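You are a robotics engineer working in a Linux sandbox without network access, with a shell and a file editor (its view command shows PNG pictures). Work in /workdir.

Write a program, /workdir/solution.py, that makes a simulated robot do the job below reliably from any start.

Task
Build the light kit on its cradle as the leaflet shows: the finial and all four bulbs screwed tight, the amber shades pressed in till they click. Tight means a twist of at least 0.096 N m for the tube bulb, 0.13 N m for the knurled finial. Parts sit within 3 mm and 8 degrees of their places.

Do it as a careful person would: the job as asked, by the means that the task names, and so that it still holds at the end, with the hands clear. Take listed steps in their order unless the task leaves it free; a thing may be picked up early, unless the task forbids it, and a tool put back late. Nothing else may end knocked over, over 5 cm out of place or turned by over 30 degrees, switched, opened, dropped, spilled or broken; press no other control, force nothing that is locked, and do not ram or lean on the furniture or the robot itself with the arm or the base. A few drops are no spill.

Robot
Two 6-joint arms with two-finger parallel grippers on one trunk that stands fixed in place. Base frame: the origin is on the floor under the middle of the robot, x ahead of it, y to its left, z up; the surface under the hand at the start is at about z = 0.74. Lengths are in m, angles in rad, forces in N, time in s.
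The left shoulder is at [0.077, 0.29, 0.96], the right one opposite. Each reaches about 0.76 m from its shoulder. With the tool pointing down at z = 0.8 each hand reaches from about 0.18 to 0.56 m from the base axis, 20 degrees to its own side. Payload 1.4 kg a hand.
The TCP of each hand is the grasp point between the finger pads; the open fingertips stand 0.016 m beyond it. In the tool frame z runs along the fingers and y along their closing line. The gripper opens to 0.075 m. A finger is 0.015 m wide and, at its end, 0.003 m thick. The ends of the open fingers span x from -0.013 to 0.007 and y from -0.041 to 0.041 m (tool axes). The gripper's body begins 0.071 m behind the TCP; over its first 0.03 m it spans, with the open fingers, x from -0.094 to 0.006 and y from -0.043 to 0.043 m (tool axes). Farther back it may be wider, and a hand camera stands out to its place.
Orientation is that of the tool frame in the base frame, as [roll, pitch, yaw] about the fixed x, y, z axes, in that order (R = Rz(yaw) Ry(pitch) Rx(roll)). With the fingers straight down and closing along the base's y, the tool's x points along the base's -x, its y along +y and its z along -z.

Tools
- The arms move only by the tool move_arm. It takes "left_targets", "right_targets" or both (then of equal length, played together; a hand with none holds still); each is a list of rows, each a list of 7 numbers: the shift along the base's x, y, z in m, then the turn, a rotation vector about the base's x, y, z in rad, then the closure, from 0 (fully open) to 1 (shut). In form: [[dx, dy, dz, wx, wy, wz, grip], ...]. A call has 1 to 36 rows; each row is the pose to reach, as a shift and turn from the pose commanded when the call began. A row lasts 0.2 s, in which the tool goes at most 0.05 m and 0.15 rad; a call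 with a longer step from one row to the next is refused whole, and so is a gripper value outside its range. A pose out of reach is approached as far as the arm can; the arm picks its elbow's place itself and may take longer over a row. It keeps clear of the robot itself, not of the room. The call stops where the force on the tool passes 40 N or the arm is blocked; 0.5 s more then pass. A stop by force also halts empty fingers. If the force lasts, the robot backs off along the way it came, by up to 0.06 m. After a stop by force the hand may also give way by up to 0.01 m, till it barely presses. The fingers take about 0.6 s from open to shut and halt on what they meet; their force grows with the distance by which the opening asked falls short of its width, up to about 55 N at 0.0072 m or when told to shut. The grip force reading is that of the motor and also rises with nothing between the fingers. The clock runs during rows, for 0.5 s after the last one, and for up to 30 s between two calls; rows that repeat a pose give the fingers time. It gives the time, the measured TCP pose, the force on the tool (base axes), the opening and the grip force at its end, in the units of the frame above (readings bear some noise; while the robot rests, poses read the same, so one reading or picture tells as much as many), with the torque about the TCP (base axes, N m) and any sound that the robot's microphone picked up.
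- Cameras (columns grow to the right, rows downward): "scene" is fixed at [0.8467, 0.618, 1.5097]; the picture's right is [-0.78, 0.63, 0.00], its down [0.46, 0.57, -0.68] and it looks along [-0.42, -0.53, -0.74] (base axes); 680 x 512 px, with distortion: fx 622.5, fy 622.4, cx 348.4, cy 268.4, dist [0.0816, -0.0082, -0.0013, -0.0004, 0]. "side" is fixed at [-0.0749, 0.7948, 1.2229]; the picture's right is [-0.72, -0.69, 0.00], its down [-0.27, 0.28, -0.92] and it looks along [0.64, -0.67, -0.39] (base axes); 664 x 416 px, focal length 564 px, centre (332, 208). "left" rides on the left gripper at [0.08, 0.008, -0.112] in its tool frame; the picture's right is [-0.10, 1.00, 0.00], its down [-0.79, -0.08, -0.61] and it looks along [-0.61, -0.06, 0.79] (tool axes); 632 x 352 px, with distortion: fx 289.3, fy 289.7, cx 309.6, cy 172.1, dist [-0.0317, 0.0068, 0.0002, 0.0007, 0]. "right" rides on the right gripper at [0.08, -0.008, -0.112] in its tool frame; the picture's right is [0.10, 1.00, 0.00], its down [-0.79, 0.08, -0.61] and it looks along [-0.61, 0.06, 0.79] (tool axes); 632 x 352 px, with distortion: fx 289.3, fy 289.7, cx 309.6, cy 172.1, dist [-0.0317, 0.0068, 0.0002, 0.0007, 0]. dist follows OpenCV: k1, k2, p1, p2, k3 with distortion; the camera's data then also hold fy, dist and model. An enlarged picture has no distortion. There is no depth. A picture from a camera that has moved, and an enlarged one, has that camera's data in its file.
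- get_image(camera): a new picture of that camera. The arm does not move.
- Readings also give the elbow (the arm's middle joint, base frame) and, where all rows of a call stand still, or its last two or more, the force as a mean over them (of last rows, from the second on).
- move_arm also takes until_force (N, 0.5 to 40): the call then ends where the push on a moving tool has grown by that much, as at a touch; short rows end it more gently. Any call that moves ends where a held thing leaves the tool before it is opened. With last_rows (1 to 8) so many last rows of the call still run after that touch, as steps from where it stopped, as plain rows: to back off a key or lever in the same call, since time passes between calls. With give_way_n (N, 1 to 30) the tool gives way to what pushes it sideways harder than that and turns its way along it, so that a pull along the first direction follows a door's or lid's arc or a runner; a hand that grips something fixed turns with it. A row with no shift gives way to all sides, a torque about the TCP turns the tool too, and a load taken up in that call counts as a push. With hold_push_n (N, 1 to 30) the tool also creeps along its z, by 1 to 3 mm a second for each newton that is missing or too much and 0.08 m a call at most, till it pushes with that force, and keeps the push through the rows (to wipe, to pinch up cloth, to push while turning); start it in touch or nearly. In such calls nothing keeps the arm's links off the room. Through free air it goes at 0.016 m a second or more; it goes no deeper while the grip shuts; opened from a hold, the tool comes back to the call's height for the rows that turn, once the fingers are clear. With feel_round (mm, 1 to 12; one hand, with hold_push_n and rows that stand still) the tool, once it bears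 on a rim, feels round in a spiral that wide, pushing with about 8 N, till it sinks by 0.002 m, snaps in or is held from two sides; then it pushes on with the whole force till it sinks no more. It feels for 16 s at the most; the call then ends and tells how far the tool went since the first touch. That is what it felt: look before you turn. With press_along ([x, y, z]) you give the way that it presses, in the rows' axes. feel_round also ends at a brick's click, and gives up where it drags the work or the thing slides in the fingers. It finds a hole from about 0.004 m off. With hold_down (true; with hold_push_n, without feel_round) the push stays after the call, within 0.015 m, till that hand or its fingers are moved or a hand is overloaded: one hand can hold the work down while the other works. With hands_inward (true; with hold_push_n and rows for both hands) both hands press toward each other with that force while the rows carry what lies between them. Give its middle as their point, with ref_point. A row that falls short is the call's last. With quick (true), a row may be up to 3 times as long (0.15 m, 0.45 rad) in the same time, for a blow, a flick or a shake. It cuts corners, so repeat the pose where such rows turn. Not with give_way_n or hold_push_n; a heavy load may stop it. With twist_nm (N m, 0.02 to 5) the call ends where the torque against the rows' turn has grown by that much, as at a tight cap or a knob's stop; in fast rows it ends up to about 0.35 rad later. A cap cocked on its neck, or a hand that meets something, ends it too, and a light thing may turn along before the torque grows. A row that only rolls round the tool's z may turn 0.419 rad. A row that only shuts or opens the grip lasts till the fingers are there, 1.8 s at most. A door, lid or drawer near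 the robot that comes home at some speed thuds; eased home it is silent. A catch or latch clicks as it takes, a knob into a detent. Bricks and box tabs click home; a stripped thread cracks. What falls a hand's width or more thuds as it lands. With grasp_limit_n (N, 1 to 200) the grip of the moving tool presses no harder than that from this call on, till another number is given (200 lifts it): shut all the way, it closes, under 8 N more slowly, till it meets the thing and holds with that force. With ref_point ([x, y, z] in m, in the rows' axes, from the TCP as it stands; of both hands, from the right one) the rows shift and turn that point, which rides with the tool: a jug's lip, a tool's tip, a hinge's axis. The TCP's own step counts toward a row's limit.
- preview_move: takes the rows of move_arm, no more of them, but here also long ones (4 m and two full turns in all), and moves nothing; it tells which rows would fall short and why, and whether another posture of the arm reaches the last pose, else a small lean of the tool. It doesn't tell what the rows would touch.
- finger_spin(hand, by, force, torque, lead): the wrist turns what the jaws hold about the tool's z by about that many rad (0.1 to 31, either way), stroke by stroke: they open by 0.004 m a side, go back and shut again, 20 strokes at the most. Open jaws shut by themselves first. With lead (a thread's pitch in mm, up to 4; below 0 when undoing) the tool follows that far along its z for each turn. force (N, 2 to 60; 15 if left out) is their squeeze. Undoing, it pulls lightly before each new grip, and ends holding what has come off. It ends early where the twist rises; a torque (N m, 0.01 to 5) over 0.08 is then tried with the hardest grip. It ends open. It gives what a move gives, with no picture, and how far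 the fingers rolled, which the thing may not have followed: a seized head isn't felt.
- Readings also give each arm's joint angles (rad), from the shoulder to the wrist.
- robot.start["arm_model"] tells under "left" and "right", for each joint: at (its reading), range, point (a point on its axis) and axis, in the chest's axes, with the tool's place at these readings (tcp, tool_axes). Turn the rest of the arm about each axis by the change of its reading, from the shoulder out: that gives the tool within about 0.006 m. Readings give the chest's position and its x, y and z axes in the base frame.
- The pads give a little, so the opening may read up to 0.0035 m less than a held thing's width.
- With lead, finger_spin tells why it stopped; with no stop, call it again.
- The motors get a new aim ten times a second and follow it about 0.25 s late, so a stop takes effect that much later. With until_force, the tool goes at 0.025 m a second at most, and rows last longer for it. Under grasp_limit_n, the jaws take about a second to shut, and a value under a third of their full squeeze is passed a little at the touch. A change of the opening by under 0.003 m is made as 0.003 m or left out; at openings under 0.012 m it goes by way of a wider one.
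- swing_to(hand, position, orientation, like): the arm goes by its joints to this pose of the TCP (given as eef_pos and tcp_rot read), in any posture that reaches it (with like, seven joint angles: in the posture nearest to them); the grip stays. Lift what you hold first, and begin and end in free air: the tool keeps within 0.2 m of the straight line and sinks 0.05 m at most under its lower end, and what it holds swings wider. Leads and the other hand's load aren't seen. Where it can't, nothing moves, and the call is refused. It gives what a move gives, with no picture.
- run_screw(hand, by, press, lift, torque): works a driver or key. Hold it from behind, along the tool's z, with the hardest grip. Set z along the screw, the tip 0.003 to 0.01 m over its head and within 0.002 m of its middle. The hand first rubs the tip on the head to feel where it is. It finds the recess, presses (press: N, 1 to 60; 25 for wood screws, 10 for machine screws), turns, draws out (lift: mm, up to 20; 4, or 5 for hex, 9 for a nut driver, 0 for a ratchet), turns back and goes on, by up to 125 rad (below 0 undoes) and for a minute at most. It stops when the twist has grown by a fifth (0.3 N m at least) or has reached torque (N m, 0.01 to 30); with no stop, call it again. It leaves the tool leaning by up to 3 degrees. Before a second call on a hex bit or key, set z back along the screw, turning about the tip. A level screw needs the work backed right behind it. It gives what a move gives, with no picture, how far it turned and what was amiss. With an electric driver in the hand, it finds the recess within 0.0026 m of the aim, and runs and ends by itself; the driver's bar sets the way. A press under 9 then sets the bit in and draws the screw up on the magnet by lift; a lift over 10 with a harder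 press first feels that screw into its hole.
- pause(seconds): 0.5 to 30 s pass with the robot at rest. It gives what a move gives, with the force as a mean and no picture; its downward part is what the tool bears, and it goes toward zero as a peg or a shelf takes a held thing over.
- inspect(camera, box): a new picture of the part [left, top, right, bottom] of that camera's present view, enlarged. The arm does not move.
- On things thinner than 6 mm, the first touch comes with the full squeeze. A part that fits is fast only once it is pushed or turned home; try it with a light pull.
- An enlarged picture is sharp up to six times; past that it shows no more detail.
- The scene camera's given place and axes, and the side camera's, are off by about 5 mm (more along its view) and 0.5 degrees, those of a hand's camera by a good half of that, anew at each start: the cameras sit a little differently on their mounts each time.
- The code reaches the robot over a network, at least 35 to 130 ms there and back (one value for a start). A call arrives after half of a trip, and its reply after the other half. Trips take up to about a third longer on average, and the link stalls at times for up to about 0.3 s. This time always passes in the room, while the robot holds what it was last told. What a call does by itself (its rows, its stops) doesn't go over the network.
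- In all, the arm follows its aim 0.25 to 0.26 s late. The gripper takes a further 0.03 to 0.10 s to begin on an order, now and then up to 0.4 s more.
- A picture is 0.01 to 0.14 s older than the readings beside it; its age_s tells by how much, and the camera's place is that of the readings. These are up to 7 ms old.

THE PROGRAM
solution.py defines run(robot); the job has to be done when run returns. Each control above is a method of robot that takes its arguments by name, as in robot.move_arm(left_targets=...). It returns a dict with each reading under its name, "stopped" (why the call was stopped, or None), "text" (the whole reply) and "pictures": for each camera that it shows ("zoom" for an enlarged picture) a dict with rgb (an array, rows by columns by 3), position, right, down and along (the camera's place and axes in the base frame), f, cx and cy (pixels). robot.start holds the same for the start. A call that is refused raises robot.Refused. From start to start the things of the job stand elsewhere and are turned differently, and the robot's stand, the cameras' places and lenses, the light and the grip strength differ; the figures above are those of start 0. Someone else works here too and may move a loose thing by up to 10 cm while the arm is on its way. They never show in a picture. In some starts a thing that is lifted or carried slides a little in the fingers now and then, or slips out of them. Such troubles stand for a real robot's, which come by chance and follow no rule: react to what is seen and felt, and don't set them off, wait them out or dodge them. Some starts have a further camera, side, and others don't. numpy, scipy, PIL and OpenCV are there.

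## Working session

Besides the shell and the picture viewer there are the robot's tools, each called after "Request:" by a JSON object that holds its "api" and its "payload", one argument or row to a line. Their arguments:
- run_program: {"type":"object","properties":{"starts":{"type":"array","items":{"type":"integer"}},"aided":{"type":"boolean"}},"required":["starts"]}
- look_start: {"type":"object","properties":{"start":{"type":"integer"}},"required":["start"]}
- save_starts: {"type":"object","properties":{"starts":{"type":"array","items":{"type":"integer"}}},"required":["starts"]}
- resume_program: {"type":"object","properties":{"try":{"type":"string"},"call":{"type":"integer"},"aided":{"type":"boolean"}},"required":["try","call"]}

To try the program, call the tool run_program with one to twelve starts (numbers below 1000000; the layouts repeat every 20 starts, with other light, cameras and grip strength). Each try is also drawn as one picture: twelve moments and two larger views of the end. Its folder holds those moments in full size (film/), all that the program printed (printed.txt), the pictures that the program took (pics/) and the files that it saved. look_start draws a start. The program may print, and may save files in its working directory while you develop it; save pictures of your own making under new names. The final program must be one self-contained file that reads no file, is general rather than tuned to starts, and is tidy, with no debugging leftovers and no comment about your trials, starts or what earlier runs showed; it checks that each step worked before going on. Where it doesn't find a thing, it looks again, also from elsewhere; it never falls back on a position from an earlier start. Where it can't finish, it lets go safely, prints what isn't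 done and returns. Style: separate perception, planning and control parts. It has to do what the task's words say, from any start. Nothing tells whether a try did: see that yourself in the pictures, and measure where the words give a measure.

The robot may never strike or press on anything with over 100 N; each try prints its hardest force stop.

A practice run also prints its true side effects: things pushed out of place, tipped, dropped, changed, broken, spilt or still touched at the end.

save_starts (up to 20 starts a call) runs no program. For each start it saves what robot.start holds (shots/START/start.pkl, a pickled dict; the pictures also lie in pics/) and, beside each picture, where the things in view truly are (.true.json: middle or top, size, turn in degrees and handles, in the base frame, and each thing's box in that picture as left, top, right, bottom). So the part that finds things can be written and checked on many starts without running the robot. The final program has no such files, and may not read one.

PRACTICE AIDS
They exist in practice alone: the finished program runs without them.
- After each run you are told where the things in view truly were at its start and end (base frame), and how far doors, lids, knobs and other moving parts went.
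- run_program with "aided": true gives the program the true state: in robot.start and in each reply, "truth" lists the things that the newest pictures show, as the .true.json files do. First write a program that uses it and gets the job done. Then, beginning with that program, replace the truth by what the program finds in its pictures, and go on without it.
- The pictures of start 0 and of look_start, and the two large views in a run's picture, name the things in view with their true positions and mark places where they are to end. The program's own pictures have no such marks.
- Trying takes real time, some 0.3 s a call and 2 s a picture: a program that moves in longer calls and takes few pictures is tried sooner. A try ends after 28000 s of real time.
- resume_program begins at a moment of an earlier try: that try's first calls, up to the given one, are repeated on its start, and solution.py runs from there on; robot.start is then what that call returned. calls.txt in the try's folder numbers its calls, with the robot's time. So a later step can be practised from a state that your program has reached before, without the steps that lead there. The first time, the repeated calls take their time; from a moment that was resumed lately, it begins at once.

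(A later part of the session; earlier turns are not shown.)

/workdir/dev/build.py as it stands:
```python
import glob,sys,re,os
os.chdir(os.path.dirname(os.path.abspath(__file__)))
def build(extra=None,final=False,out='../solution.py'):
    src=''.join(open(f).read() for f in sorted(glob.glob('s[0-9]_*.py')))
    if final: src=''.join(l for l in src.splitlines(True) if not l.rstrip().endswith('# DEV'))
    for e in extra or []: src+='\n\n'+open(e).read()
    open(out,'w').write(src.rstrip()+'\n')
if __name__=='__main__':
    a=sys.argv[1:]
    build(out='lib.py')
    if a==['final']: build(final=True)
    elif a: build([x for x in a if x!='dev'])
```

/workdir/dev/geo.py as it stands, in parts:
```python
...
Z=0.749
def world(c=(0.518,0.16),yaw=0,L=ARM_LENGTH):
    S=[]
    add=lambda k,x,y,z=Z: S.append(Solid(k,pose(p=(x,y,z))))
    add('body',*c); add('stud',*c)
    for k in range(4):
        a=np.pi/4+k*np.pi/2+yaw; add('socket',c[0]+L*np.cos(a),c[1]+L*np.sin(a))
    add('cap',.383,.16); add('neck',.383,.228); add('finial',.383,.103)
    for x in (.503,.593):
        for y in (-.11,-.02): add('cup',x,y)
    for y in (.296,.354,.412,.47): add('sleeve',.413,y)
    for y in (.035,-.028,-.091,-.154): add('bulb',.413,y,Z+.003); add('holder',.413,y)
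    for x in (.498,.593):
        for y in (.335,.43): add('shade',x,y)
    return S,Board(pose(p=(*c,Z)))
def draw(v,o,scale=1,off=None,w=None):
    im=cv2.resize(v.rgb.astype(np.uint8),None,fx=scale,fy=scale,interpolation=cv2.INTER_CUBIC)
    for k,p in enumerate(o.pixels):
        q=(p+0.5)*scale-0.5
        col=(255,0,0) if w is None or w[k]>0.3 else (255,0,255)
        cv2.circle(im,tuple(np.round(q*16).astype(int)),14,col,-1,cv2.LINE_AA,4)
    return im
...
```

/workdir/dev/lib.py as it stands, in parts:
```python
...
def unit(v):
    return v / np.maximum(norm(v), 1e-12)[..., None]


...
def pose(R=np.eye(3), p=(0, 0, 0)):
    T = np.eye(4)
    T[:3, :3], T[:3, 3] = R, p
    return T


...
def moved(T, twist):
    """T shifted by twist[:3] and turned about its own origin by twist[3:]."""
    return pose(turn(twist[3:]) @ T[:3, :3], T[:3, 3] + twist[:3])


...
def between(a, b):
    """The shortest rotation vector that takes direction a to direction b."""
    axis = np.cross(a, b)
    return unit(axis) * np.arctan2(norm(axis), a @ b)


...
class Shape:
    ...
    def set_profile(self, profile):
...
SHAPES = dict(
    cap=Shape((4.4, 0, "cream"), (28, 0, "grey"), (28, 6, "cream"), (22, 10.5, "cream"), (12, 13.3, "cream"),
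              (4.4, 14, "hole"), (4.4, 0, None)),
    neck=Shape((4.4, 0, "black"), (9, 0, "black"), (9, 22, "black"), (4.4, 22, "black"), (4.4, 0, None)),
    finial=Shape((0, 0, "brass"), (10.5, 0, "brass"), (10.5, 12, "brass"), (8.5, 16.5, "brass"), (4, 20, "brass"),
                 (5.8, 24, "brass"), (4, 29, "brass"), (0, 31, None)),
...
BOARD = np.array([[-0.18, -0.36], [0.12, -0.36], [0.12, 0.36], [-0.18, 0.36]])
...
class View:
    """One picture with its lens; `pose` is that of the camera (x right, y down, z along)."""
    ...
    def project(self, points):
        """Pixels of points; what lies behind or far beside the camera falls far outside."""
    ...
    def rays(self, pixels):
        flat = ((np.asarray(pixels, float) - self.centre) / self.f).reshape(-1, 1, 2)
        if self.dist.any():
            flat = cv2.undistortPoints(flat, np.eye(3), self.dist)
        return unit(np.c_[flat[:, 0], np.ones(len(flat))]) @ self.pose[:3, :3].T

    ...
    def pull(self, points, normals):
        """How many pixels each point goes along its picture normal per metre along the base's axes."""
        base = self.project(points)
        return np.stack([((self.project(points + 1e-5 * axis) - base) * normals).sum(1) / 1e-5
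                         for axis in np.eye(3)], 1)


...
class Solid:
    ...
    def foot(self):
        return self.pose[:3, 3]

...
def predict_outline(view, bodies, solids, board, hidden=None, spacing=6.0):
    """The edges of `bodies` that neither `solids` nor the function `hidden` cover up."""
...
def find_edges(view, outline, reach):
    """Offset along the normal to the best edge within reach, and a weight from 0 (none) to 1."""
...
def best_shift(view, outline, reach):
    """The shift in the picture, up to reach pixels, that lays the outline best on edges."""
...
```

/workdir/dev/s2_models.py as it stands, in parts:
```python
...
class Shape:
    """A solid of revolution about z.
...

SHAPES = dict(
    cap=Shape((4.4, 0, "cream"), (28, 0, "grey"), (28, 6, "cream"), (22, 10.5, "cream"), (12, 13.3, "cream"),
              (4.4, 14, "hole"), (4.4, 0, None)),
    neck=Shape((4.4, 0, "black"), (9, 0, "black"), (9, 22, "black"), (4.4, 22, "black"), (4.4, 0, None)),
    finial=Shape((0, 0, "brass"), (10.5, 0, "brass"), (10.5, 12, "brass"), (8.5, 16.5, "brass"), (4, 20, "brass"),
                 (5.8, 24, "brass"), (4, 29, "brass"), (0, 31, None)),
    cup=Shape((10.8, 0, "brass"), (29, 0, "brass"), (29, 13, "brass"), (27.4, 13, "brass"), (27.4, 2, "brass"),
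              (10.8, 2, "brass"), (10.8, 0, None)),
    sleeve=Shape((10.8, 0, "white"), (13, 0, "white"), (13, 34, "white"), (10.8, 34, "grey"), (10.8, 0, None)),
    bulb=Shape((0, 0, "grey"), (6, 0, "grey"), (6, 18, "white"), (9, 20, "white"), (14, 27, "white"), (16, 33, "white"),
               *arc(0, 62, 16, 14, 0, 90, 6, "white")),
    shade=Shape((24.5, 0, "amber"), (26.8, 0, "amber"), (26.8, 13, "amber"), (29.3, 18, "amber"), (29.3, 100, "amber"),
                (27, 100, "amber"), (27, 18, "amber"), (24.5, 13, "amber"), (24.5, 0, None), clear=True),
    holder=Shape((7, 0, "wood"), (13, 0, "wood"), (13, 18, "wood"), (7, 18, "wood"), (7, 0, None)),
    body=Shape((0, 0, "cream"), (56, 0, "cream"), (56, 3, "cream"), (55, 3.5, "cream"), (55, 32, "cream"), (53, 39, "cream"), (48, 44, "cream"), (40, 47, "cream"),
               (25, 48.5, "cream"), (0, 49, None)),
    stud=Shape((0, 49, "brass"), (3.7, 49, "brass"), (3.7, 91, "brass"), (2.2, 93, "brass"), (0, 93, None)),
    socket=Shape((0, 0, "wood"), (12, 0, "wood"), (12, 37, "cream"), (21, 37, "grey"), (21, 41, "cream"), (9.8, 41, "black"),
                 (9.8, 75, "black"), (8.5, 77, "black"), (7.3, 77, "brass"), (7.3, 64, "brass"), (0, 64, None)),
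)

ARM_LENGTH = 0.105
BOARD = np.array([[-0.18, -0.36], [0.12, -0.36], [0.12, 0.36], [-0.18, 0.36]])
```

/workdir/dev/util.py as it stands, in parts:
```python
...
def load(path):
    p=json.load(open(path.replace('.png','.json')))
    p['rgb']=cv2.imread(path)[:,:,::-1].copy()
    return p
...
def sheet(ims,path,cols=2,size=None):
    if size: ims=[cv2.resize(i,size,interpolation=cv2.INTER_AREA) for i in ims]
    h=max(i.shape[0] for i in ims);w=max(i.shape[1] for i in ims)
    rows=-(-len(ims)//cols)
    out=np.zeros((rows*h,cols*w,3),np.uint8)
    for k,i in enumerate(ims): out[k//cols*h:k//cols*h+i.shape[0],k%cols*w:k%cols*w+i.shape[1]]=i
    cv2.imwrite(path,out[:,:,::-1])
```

View /workdir/tmp/a.png

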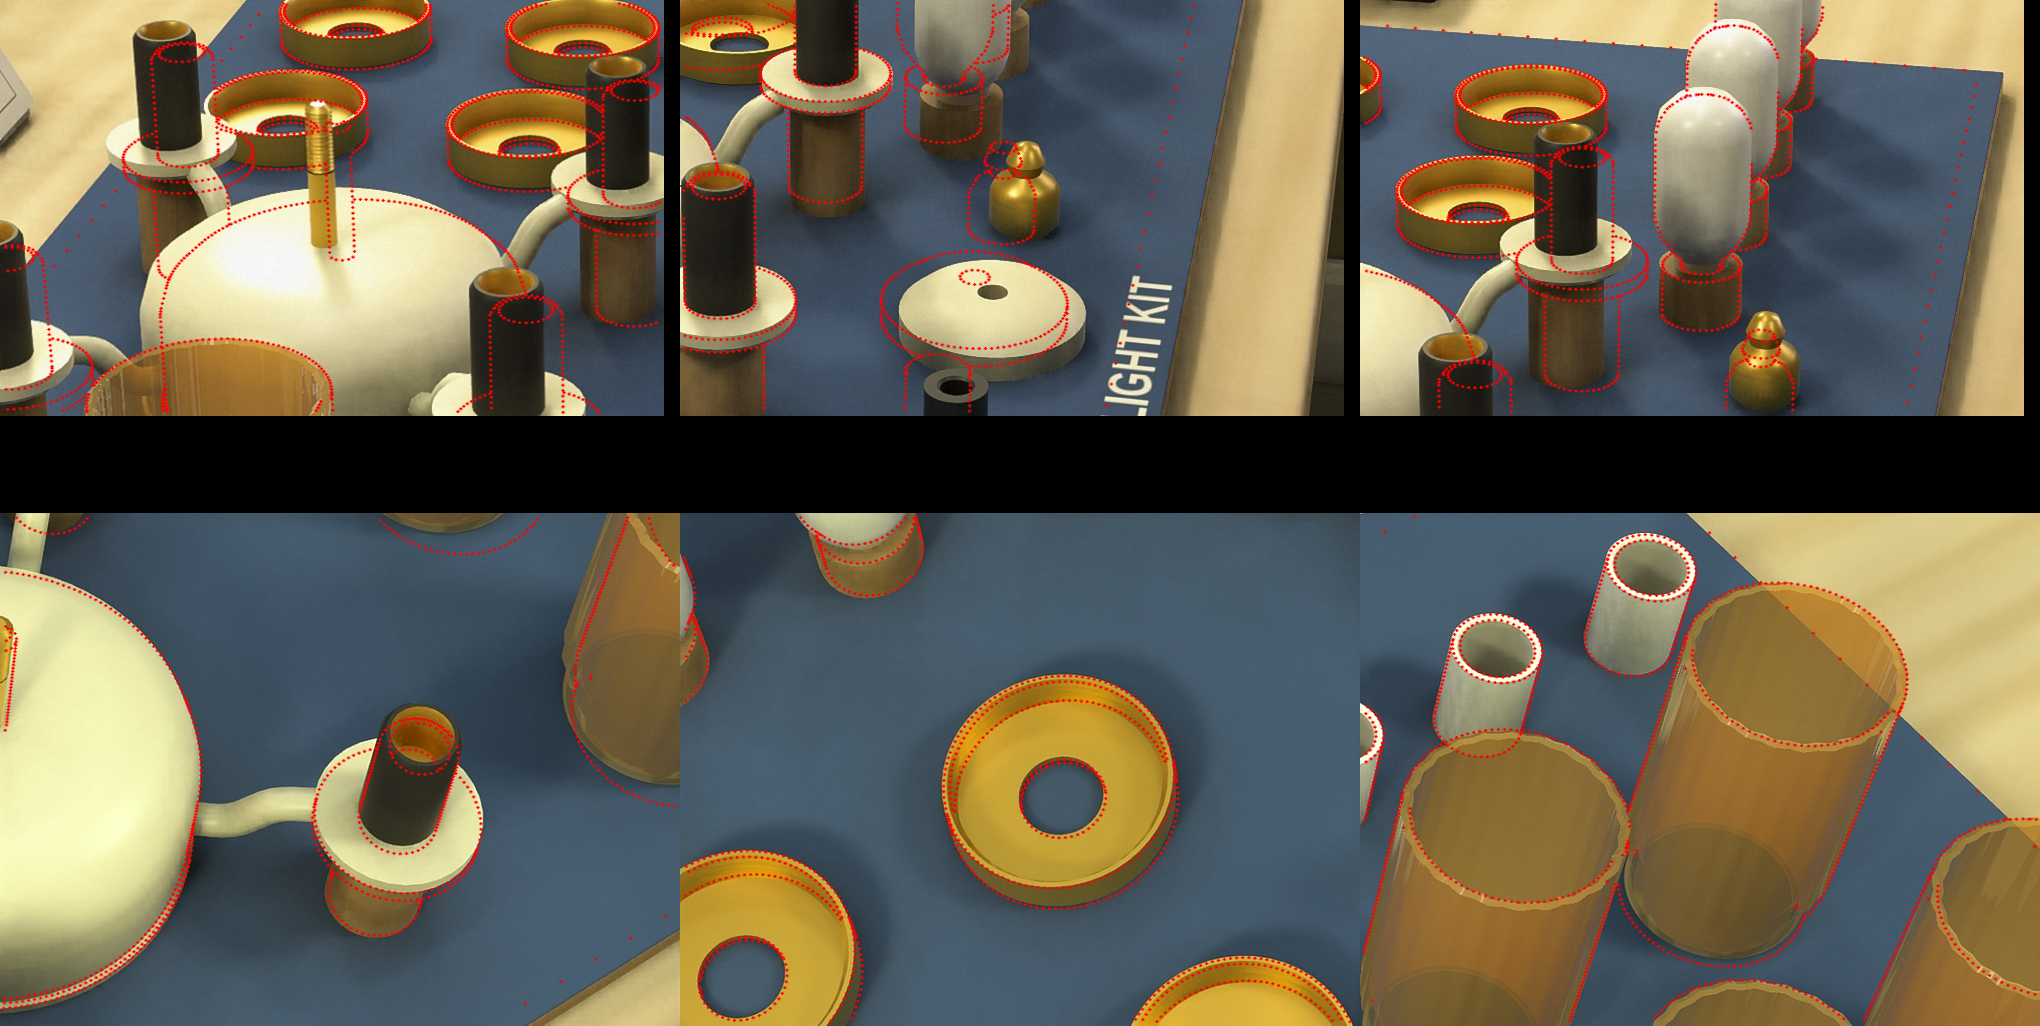

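```bash
cd /workdir; cat > dev/ba.py <<'EOF'
from geo import *
import lib, scipy.sparse as sp
lib.BOARD[:]=[[-0.195,-0.36],[0.125,-0.36],[0.125,0.36],[-0.195,0.36]]
S,B=world((0.523,0.16))
for s in S:
    if s.kind=='finial': s.pose[1,3]=0.098
sock=SHAPES['socket']; p=np.c_[sock.r,sock.z]; p[6:,1]+=0.002; sock.set_profile(p)
cams=[]
for s in (3,13,5):
    for c in (0,16):
        cams.append([View(load(f'/workdir/runs/004_start{s}/pics/{k+c:03d}_zoom.png')) for k in range(1,17)])
for vs in cams:
    ws=[]
    for v in [vs[k] for k in (10,11,12,13,8,5)]:
        o=predict_outline(v,S,S,B)
        if len(o)<100: continue
        sh=best_shift(v,o,100); m=o.pixels.mean(0)
        a,b=v.rays([m,m+sh]); ws.append(between(b,a))
    w=np.median(ws,0)
    for v in vs: v.pose=moved(v.pose,np.r_[0,0,0,w])
kinds=list(SHAPES); nc=6*len(cams); nb=2*len(S); voff={}; n=nc+nb
for k in kinds: voff[k]=n; n+=2*len(SHAPES[k].r)
boff=n; n+=4
prof0={k:np.c_[SHAPES[k].r,SHAPES[k].z].copy() for k in kinds}
pos0=np.array([s.foot[:2] for s in S]).copy()
known=[s.kind in('cup','sleeve','cap','neck','bulb','shade','holder') for s in S]
for it,reach in enumerate([16,16,12,10,8,8,6,6,5,5,4,4,3,3]):
    H=np.zeros((n,n)); g=np.zeros(n); res={k:[] for k in kinds+['board']}
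    for ci,vs in enumerate(cams):
        for v in vs:
            o=predict_outline(v,S+[B],S,B,spacing=9)
            if not len(o): continue
            tags=predict_outline.tags
            off,w=find_edges(v,o,reach); w=w/(1+(off/(reach/3))**2)
            G=v.pull(o.points,o.normals); J=np.zeros((len(o),n))
            J[:,6*ci:6*ci+3]=-G; J[:,6*ci+3:6*ci+6]=-np.cross(o.points-v.eye,G)
            for bi in np.unique(o.owner):
                m=np.flatnonzero(o.owner==bi)
                if bi==len(S):
                    loc=o.points[m]-B.pose[:3,3]
                    for j,(ax,val) in enumerate([(0,BOARD[0,0]),(0,BOARD[1,0]),(1,BOARD[0,1]),(1,BOARD[2,1])]):
                        mm=m[abs(loc[:,ax]-val)<1e-6]; J[mm,boff+j]=G[mm,ax]
                    continue
                s=S[bi]; J[m,nc+2*bi:nc+2*bi+2]=G[m,:2]
                gr=(unit((o.points[m]-s.foot)*(1,1,0))*G[m]).sum(1); i=tags[m].astype(int); f=tags[m]-i
                for ii,ff in ((i,1-f),(i+1,f)):
                    np.add.at(J,(m,voff[s.kind]+2*ii),gr*ff); np.add.at(J,(m,voff[s.kind]+2*ii+1),G[m,2]*ff)
                res[s.kind].append(np.c_[off[m],w[m]])
            H+=J.T@(J*w[:,None]); g+=J.T@(w*off)
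    def prior(i,val,sig,j=None):
        a=np.zeros(n); a[i]=1
        if j is not None: a[j]=-1
        H[:]+=np.outer(a,a)/sig**2; g[:]+=a*val/sig**2
    for i in range(nc): prior(i,0,0.01)
    for bi,s in enumerate(S):
        for a in (0,1): prior(nc+2*bi+a,(pos0[bi,a]-s.foot[a])*known[bi],1e-5 if known[bi] else 0.005)
    for k in kinds:
        sh=SHAPES[k]; cur=np.c_[sh.r,sh.z]; p0=prof0[k]
        for i in range(len(cur)):
            for a in (0,1):
                fixed=p0[i,a]==0 or it<3
                prior(voff[k]+2*i+a,p0[i,a]-cur[i,a],1e-7 if fixed else 3e-4)
                if i and abs(p0[i,a]-p0[i-1,a])<1e-7: prior(voff[k]+2*i+a,0,1e-7,voff[k]+2*i-2+a)
        if (p0[0]==p0[-1]).all():
            for a in (0,1): prior(voff[k]+a,0,1e-7,voff[k]+2*len(cur)-2+a)
    for j in range(4): prior(boff+j,0,0.01)
    d=np.linalg.solve(H,g)
    for ci,vs in enumerate(cams):
        for v in vs: v.pose=moved(v.pose,d[6*ci:6*ci+6])
    for bi,s in enumerate(S): s.pose[:2,3]+=d[nc+2*bi:nc+2*bi+2]
    for k in kinds:
        sh=SHAPES[k]; sh.set_profile(np.c_[sh.r,sh.z]+d[voff[k]:voff[k]+2*len(sh.r)].reshape(-1,2))
    BOARD[[0,3],0]+=d[boff]; BOARD[[1,2],0]+=d[boff+1]; BOARD[[0,1],1]+=d[boff+2]; BOARD[[2,3],1]+=d[boff+3]
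print({k:round(float(np.sqrt((np.vstack(r)[:,0]**2*np.vstack(r)[:,1]).sum()/np.vstack(r)[:,1].sum())),2) for k,r in res.items() if r})
for k in kinds: print(k,' '.join('(%.2f,%.2f)'%(r*1e3,z*1e3) for r,z in zip(SHAPES[k].r,SHAPES[k].z)))
for s,kn in zip(S,known):
    if not kn: print(s.kind,s.foot*1000)
print(BOARD*1000)
pickle.dump([[v.pose for v in vs] for vs in cams],open('/workdir/tmp/cams.pkl','wb'))
def crop(v,X,half=90):
    o=predict_outline(v,S+[B],S,B,spacing=5); im=draw(v,o,2); u=(v.project(np.array(X))*2).astype(int)
    im=np.pad(im,((300,300),(300,300),(0,0))); return im[u[1]+300-2*half:u[1]+300+2*half,u[0]+300-2*half:u[0]+300+2*half]
a=cams[3]; b=cams[0]
sheet([crop(a[0],(.523,.16,.825)),crop(a[1],(.449,.234,.81)),crop(a[5],(.383,.16,.756),100),crop(a[7],(.383,.098,.765)),crop(a[8],(.413,.035,.795),100),crop(a[6],(.383,.228,.76)),crop(b[3],(.597,.234,.82)),crop(a[14],(.498,.41,.765))],'/workdir/tmp/a.png',4)
EOF
time python3 dev/ba.py
```

```text
{'cap': 0.33, 'neck': 0.41, 'finial': 0.44, 'cup': 0.51, 'sleeve': 0.51, 'bulb': 0.37, 'shade': 0.64, 'holder': 0.54, 'body': 0.56, 'stud': 0.47, 'socket': 0.53}
cap (4.56,0.00) (28.05,-0.00) (28.05,7.60) (22.99,11.86) (12.00,13.30) (4.56,13.61) (4.56,-0.00)
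neck (4.40,0.00) (8.99,-0.00) (8.99,21.59) (4.40,21.59) (4.40,0.00)
finial (0.00,-0.00) (11.11,0.00) (11.11,13.33) (9.57,16.64) (5.01,19.64) (6.20,23.57) (3.87,28.73) (-0.00,30.46)
cup (10.86,0.00) (29.01,0.00) (29.01,12.35) (27.57,12.35) (27.57,1.71) (10.86,1.71) (10.86,-0.00)
sleeve (10.67,0.00) (13.05,-0.00) (13.05,33.48) (10.67,33.48) (10.67,0.00)
bulb (0.00,0.00) (6.70,-0.00) (6.70,17.11) (10.17,19.43) (14.66,25.78) (15.98,31.59) (15.98,62.03) (15.16,66.35) (14.45,69.27) (9.35,74.50) (5.39,76.18) (0.00,76.00)
shade (24.37,-0.00) (25.31,0.00) (25.31,11.17) (29.42,20.74) (29.41,98.35) (26.42,98.35) (26.42,17.98) (24.37,13.01) (24.37,0.00)
holder (6.66,0.00) (14.02,-0.00) (14.02,17.48) (6.66,17.48) (6.66,-0.00)
body (0.00,-0.00) (57.08,0.00) (57.08,3.29) (56.00,4.48) (56.00,31.48) (53.16,41.20) (50.18,45.36) (40.00,47.00) (25.00,48.50) (0.00,49.00)
stud (0.00,51.28) (3.88,51.28) (3.88,91.29) (1.91,92.86) (0.00,92.86)
socket (0.00,0.00) (12.16,-0.00) (12.16,41.45) (21.01,41.45) (21.01,41.49) (9.99,41.49) (9.99,81.28) (7.87,83.28) (7.85,83.28) (7.85,64.66) (0.00,64.66)
body [522.98 160.01 749.  ]
stud [523.01 159.98 749.  ]
socket [597.26 234.21 749.  ]
socket [448.78 234.25 749.  ]
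socket [448.75  85.76 749.  ]
socket [597.25  85.76 749.  ]
finial [382.97  92.01 749.  ]
[[-194.87 -357.73]
 [ 123.8  -357.73]
 [ 123.8   359.12]
 [-194.87  359.12]]
real	0m26.591s
user	0m47.682s
sys	0m1.046s
```

View /workdir/tmp/a.png

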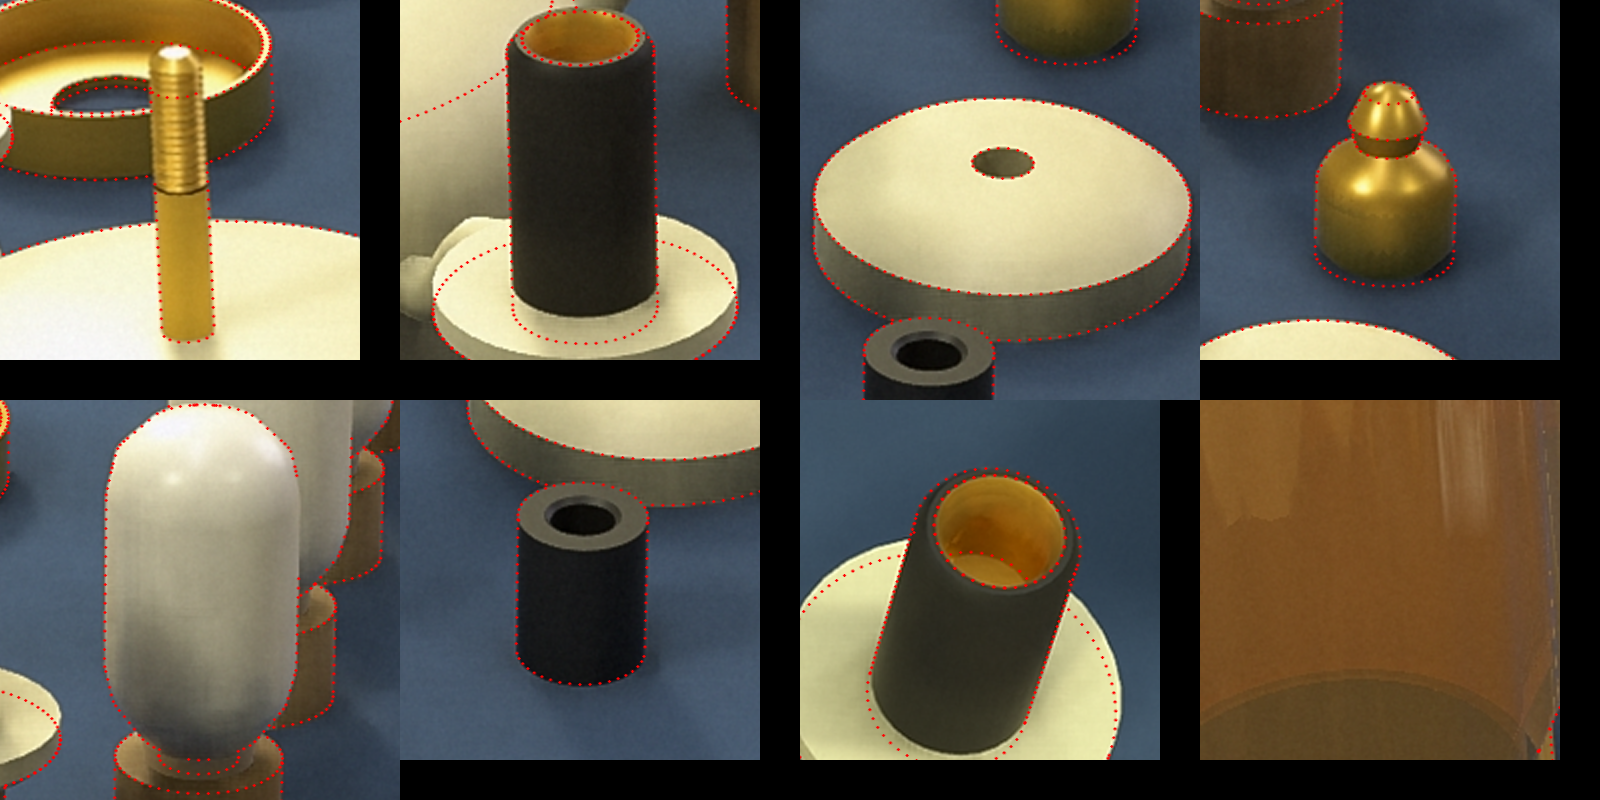

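```bash
cd /workdir; python3 - <<'EOF'
import re
s=open('dev/s2_models.py').read()
a=s.index('SHAPES = dict('); 
s=s[:a]+'''SHAPES = dict(
    cap=Shape((4.5, 0, "cream"), (28, 0, "grey"), (28, 8, "cream"), (23, 12, "cream"), (12, 13.6, "cream"),
              (4.5, 14, "hole"), (4.5, 0, None)),
    neck=Shape((4.5, 0, "black"), (9, 0, "black"), (9, 22, "black"), (4.5, 22, "black"), (4.5, 0, None)),
    finial=Shape((0, 0, "brass"), (9.5, 0, "brass"), (11, 1.5, "brass"), (11, 13.5, "brass"), (9.5, 17, "brass"),
                 (5, 20, "brass"), (6.2, 24, "brass"), (3.9, 29, "brass"), (0, 31, None)),
    cup=Shape((10.8, 0, "brass"), (29, 0, "brass"), (29, 13, "brass"), (27.5, 13, "brass"), (27.5, 2, "brass"),
              (10.8, 2, "brass"), (10.8, 0, None)),
    sleeve=Shape((10.7, 0, "white"), (13, 0, "white"), (13, 34, "white"), (10.7, 34, "grey"), (10.7, 0, None)),
    bulb=Shape((0, 0, "grey"), (7, 0, "grey"), (7, 14, "white"), (8.5, 15, "white"), (9, 19, "white"), (14.6, 26, "white"), (16, 32, "white"),
               (16, 62, "white"), (14.5, 69.3, "white"), (9.4, 74.5, "white"), (5, 76.2, "white"), (0, 76.5, None)),
    shade=Shape((24.4, 0, "amber"), (26.4, 0, "amber"), (26.4, 13, "amber"), (29.4, 20, "amber"), (29.4, 100, "amber"),
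                (26.8, 100, "amber"), (26.8, 20, "amber"), (24.4, 13, "amber"), (24.4, 0, None), clear=True),
    holder=Shape((8, 0, "wood"), (14, 0, "wood"), (14, 18, "wood"), (8, 18, "wood"), (8, 0, None)),
    body=Shape((0, 0, "cream"), (57, 0, "cream"), (57, 3.5, "cream"), (56, 4.5, "cream"), (56, 32, "cream"), (53.2, 41.5, "cream"),
               (50, 45.7, "cream"), (40, 49, "cream"), (25, 51, "cream"), (0, 51.6, None)),
    stud=Shape((0, 51.6, "brass"), (3.9, 51.6, "brass"), (3.9, 91.5, "brass"), (2, 93.3, "brass"), (0, 93.3, None)),
    socket=Shape((0, 0, "wood"), (12, 0, "wood"), (12, 42, "cream"), (21, 42, "grey"), (21, 46, "cream"), (10, 46, "black"),
                 (10, 81.5, "black"), (8.6, 83.5, "black"), (7.8, 83.5, "brass"), (7.8, 68, "brass"), (0, 68, None)),
)

ARM_LENGTH = 0.105
BOARD = np.array([[-0.195, -0.36], [0.125, -0.36], [0.125, 0.36], [-0.195, 0.36]])

'''
open('dev/s2_models.py','w').write(s)
s=open('dev/ba.py').read()
s=s.replace("sock=SHAPES['socket']; p=np.c_[sock.r,sock.z]; p[6:,1]+=0.002; sock.set_profile(p)\n","").replace('0.098','0.092').replace('.098','.092').replace('[16,16,12,10,8,8,6,6,5,5,4,4,3,3]','[16,12,8,6,5,5,4,4,3,3]')
s=s[:s.index('sheet([crop')]+"sheet([crop(a[1],(.449,.234,.805)),crop(b[3],(.597,.234,.81)),crop(a[8],(.413,.035,.775)),crop(a[14],(.48,.43,.76)),crop(a[14],(.48,.43,.845)),crop(b[14],(.498,.43,.845)),crop(b[14],(.498,.43,.755)),crop(b[10],(.503,-.02,.755))],'/workdir/tmp/a.png',4)\n"
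open('dev/ba.py','w').write(s)
s=open('dev/geo.py').read().replace('(0.518,0.16)','(0.523,0.16)').replace('.383,.103','.383,.092')
open('dev/geo.py','w').write(s)
EOF
python3 dev/build.py; python3 dev/ba.py
```

```text
{'cap': 0.31, 'neck': 0.38, 'finial': 0.46, 'cup': 0.52, 'sleeve': 0.5, 'bulb': 0.37, 'shade': 0.63, 'holder': 0.53, 'body': 0.41, 'stud': 0.43, 'socket': 0.4}
cap (4.56,-0.00) (28.05,-0.00) (28.05,7.66) (23.01,11.91) (12.00,13.60) (4.56,13.67) (4.56,0.00)
neck (4.50,-0.00) (8.98,-0.00) (8.98,21.67) (4.50,21.67) (4.50,0.00)
finial (0.00,-0.00) (9.20,0.00) (11.08,2.30) (11.08,13.61) (9.53,16.72) (5.03,19.70) (6.22,23.63) (3.87,28.77) (-0.00,30.51)
cup (10.87,0.00) (29.00,0.00) (29.00,12.41) (27.58,12.41) (27.58,1.75) (10.87,1.75) (10.87,-0.00)
sleeve (10.67,-0.00) (13.05,-0.00) (13.05,33.57) (10.67,33.57) (10.67,0.00)
bulb (0.00,0.00) (6.76,-0.00) (6.76,14.18) (7.76,15.44) (9.59,18.54) (14.54,25.54) (15.98,31.41) (15.98,62.23) (14.53,69.19) (9.22,74.65) (5.08,76.32) (0.00,76.50)
shade (24.23,-0.00) (25.27,0.00) (25.27,11.03) (29.42,21.07) (29.42,98.47) (26.39,98.47) (26.39,20.00) (24.23,13.00) (24.23,0.00)
holder (7.65,0.00) (14.01,-0.00) (14.01,17.51) (7.65,17.51) (7.65,0.00)
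body (0.00,-0.00) (57.07,0.00) (57.07,3.38) (56.00,4.57) (56.00,31.59) (53.06,41.51) (47.69,46.13) (42.13,49.42) (25.00,51.00) (0.00,51.60)
stud (0.00,51.50) (3.89,51.50) (3.89,91.40) (1.68,93.04) (0.00,93.04)
socket (0.00,0.00) (12.16,-0.00) (12.16,41.48) (21.00,41.48) (21.00,45.60) (10.00,45.60) (10.00,81.23) (8.96,83.41) (7.83,83.41) (7.83,65.08) (0.00,65.08)
body [523.   160.01 749.  ]
stud [523.01 159.98 749.  ]
socket [597.26 234.24 749.  ]
socket [448.78 234.26 749.  ]
socket [448.75  85.75 749.  ]
socket [597.25  85.77 749.  ]
finial [382.97  92.01 749.  ]
[[-194.88 -357.79]
 [ 123.92 -357.79]
 [ 123.92  359.22]
 [-194.88  359.22]]
```

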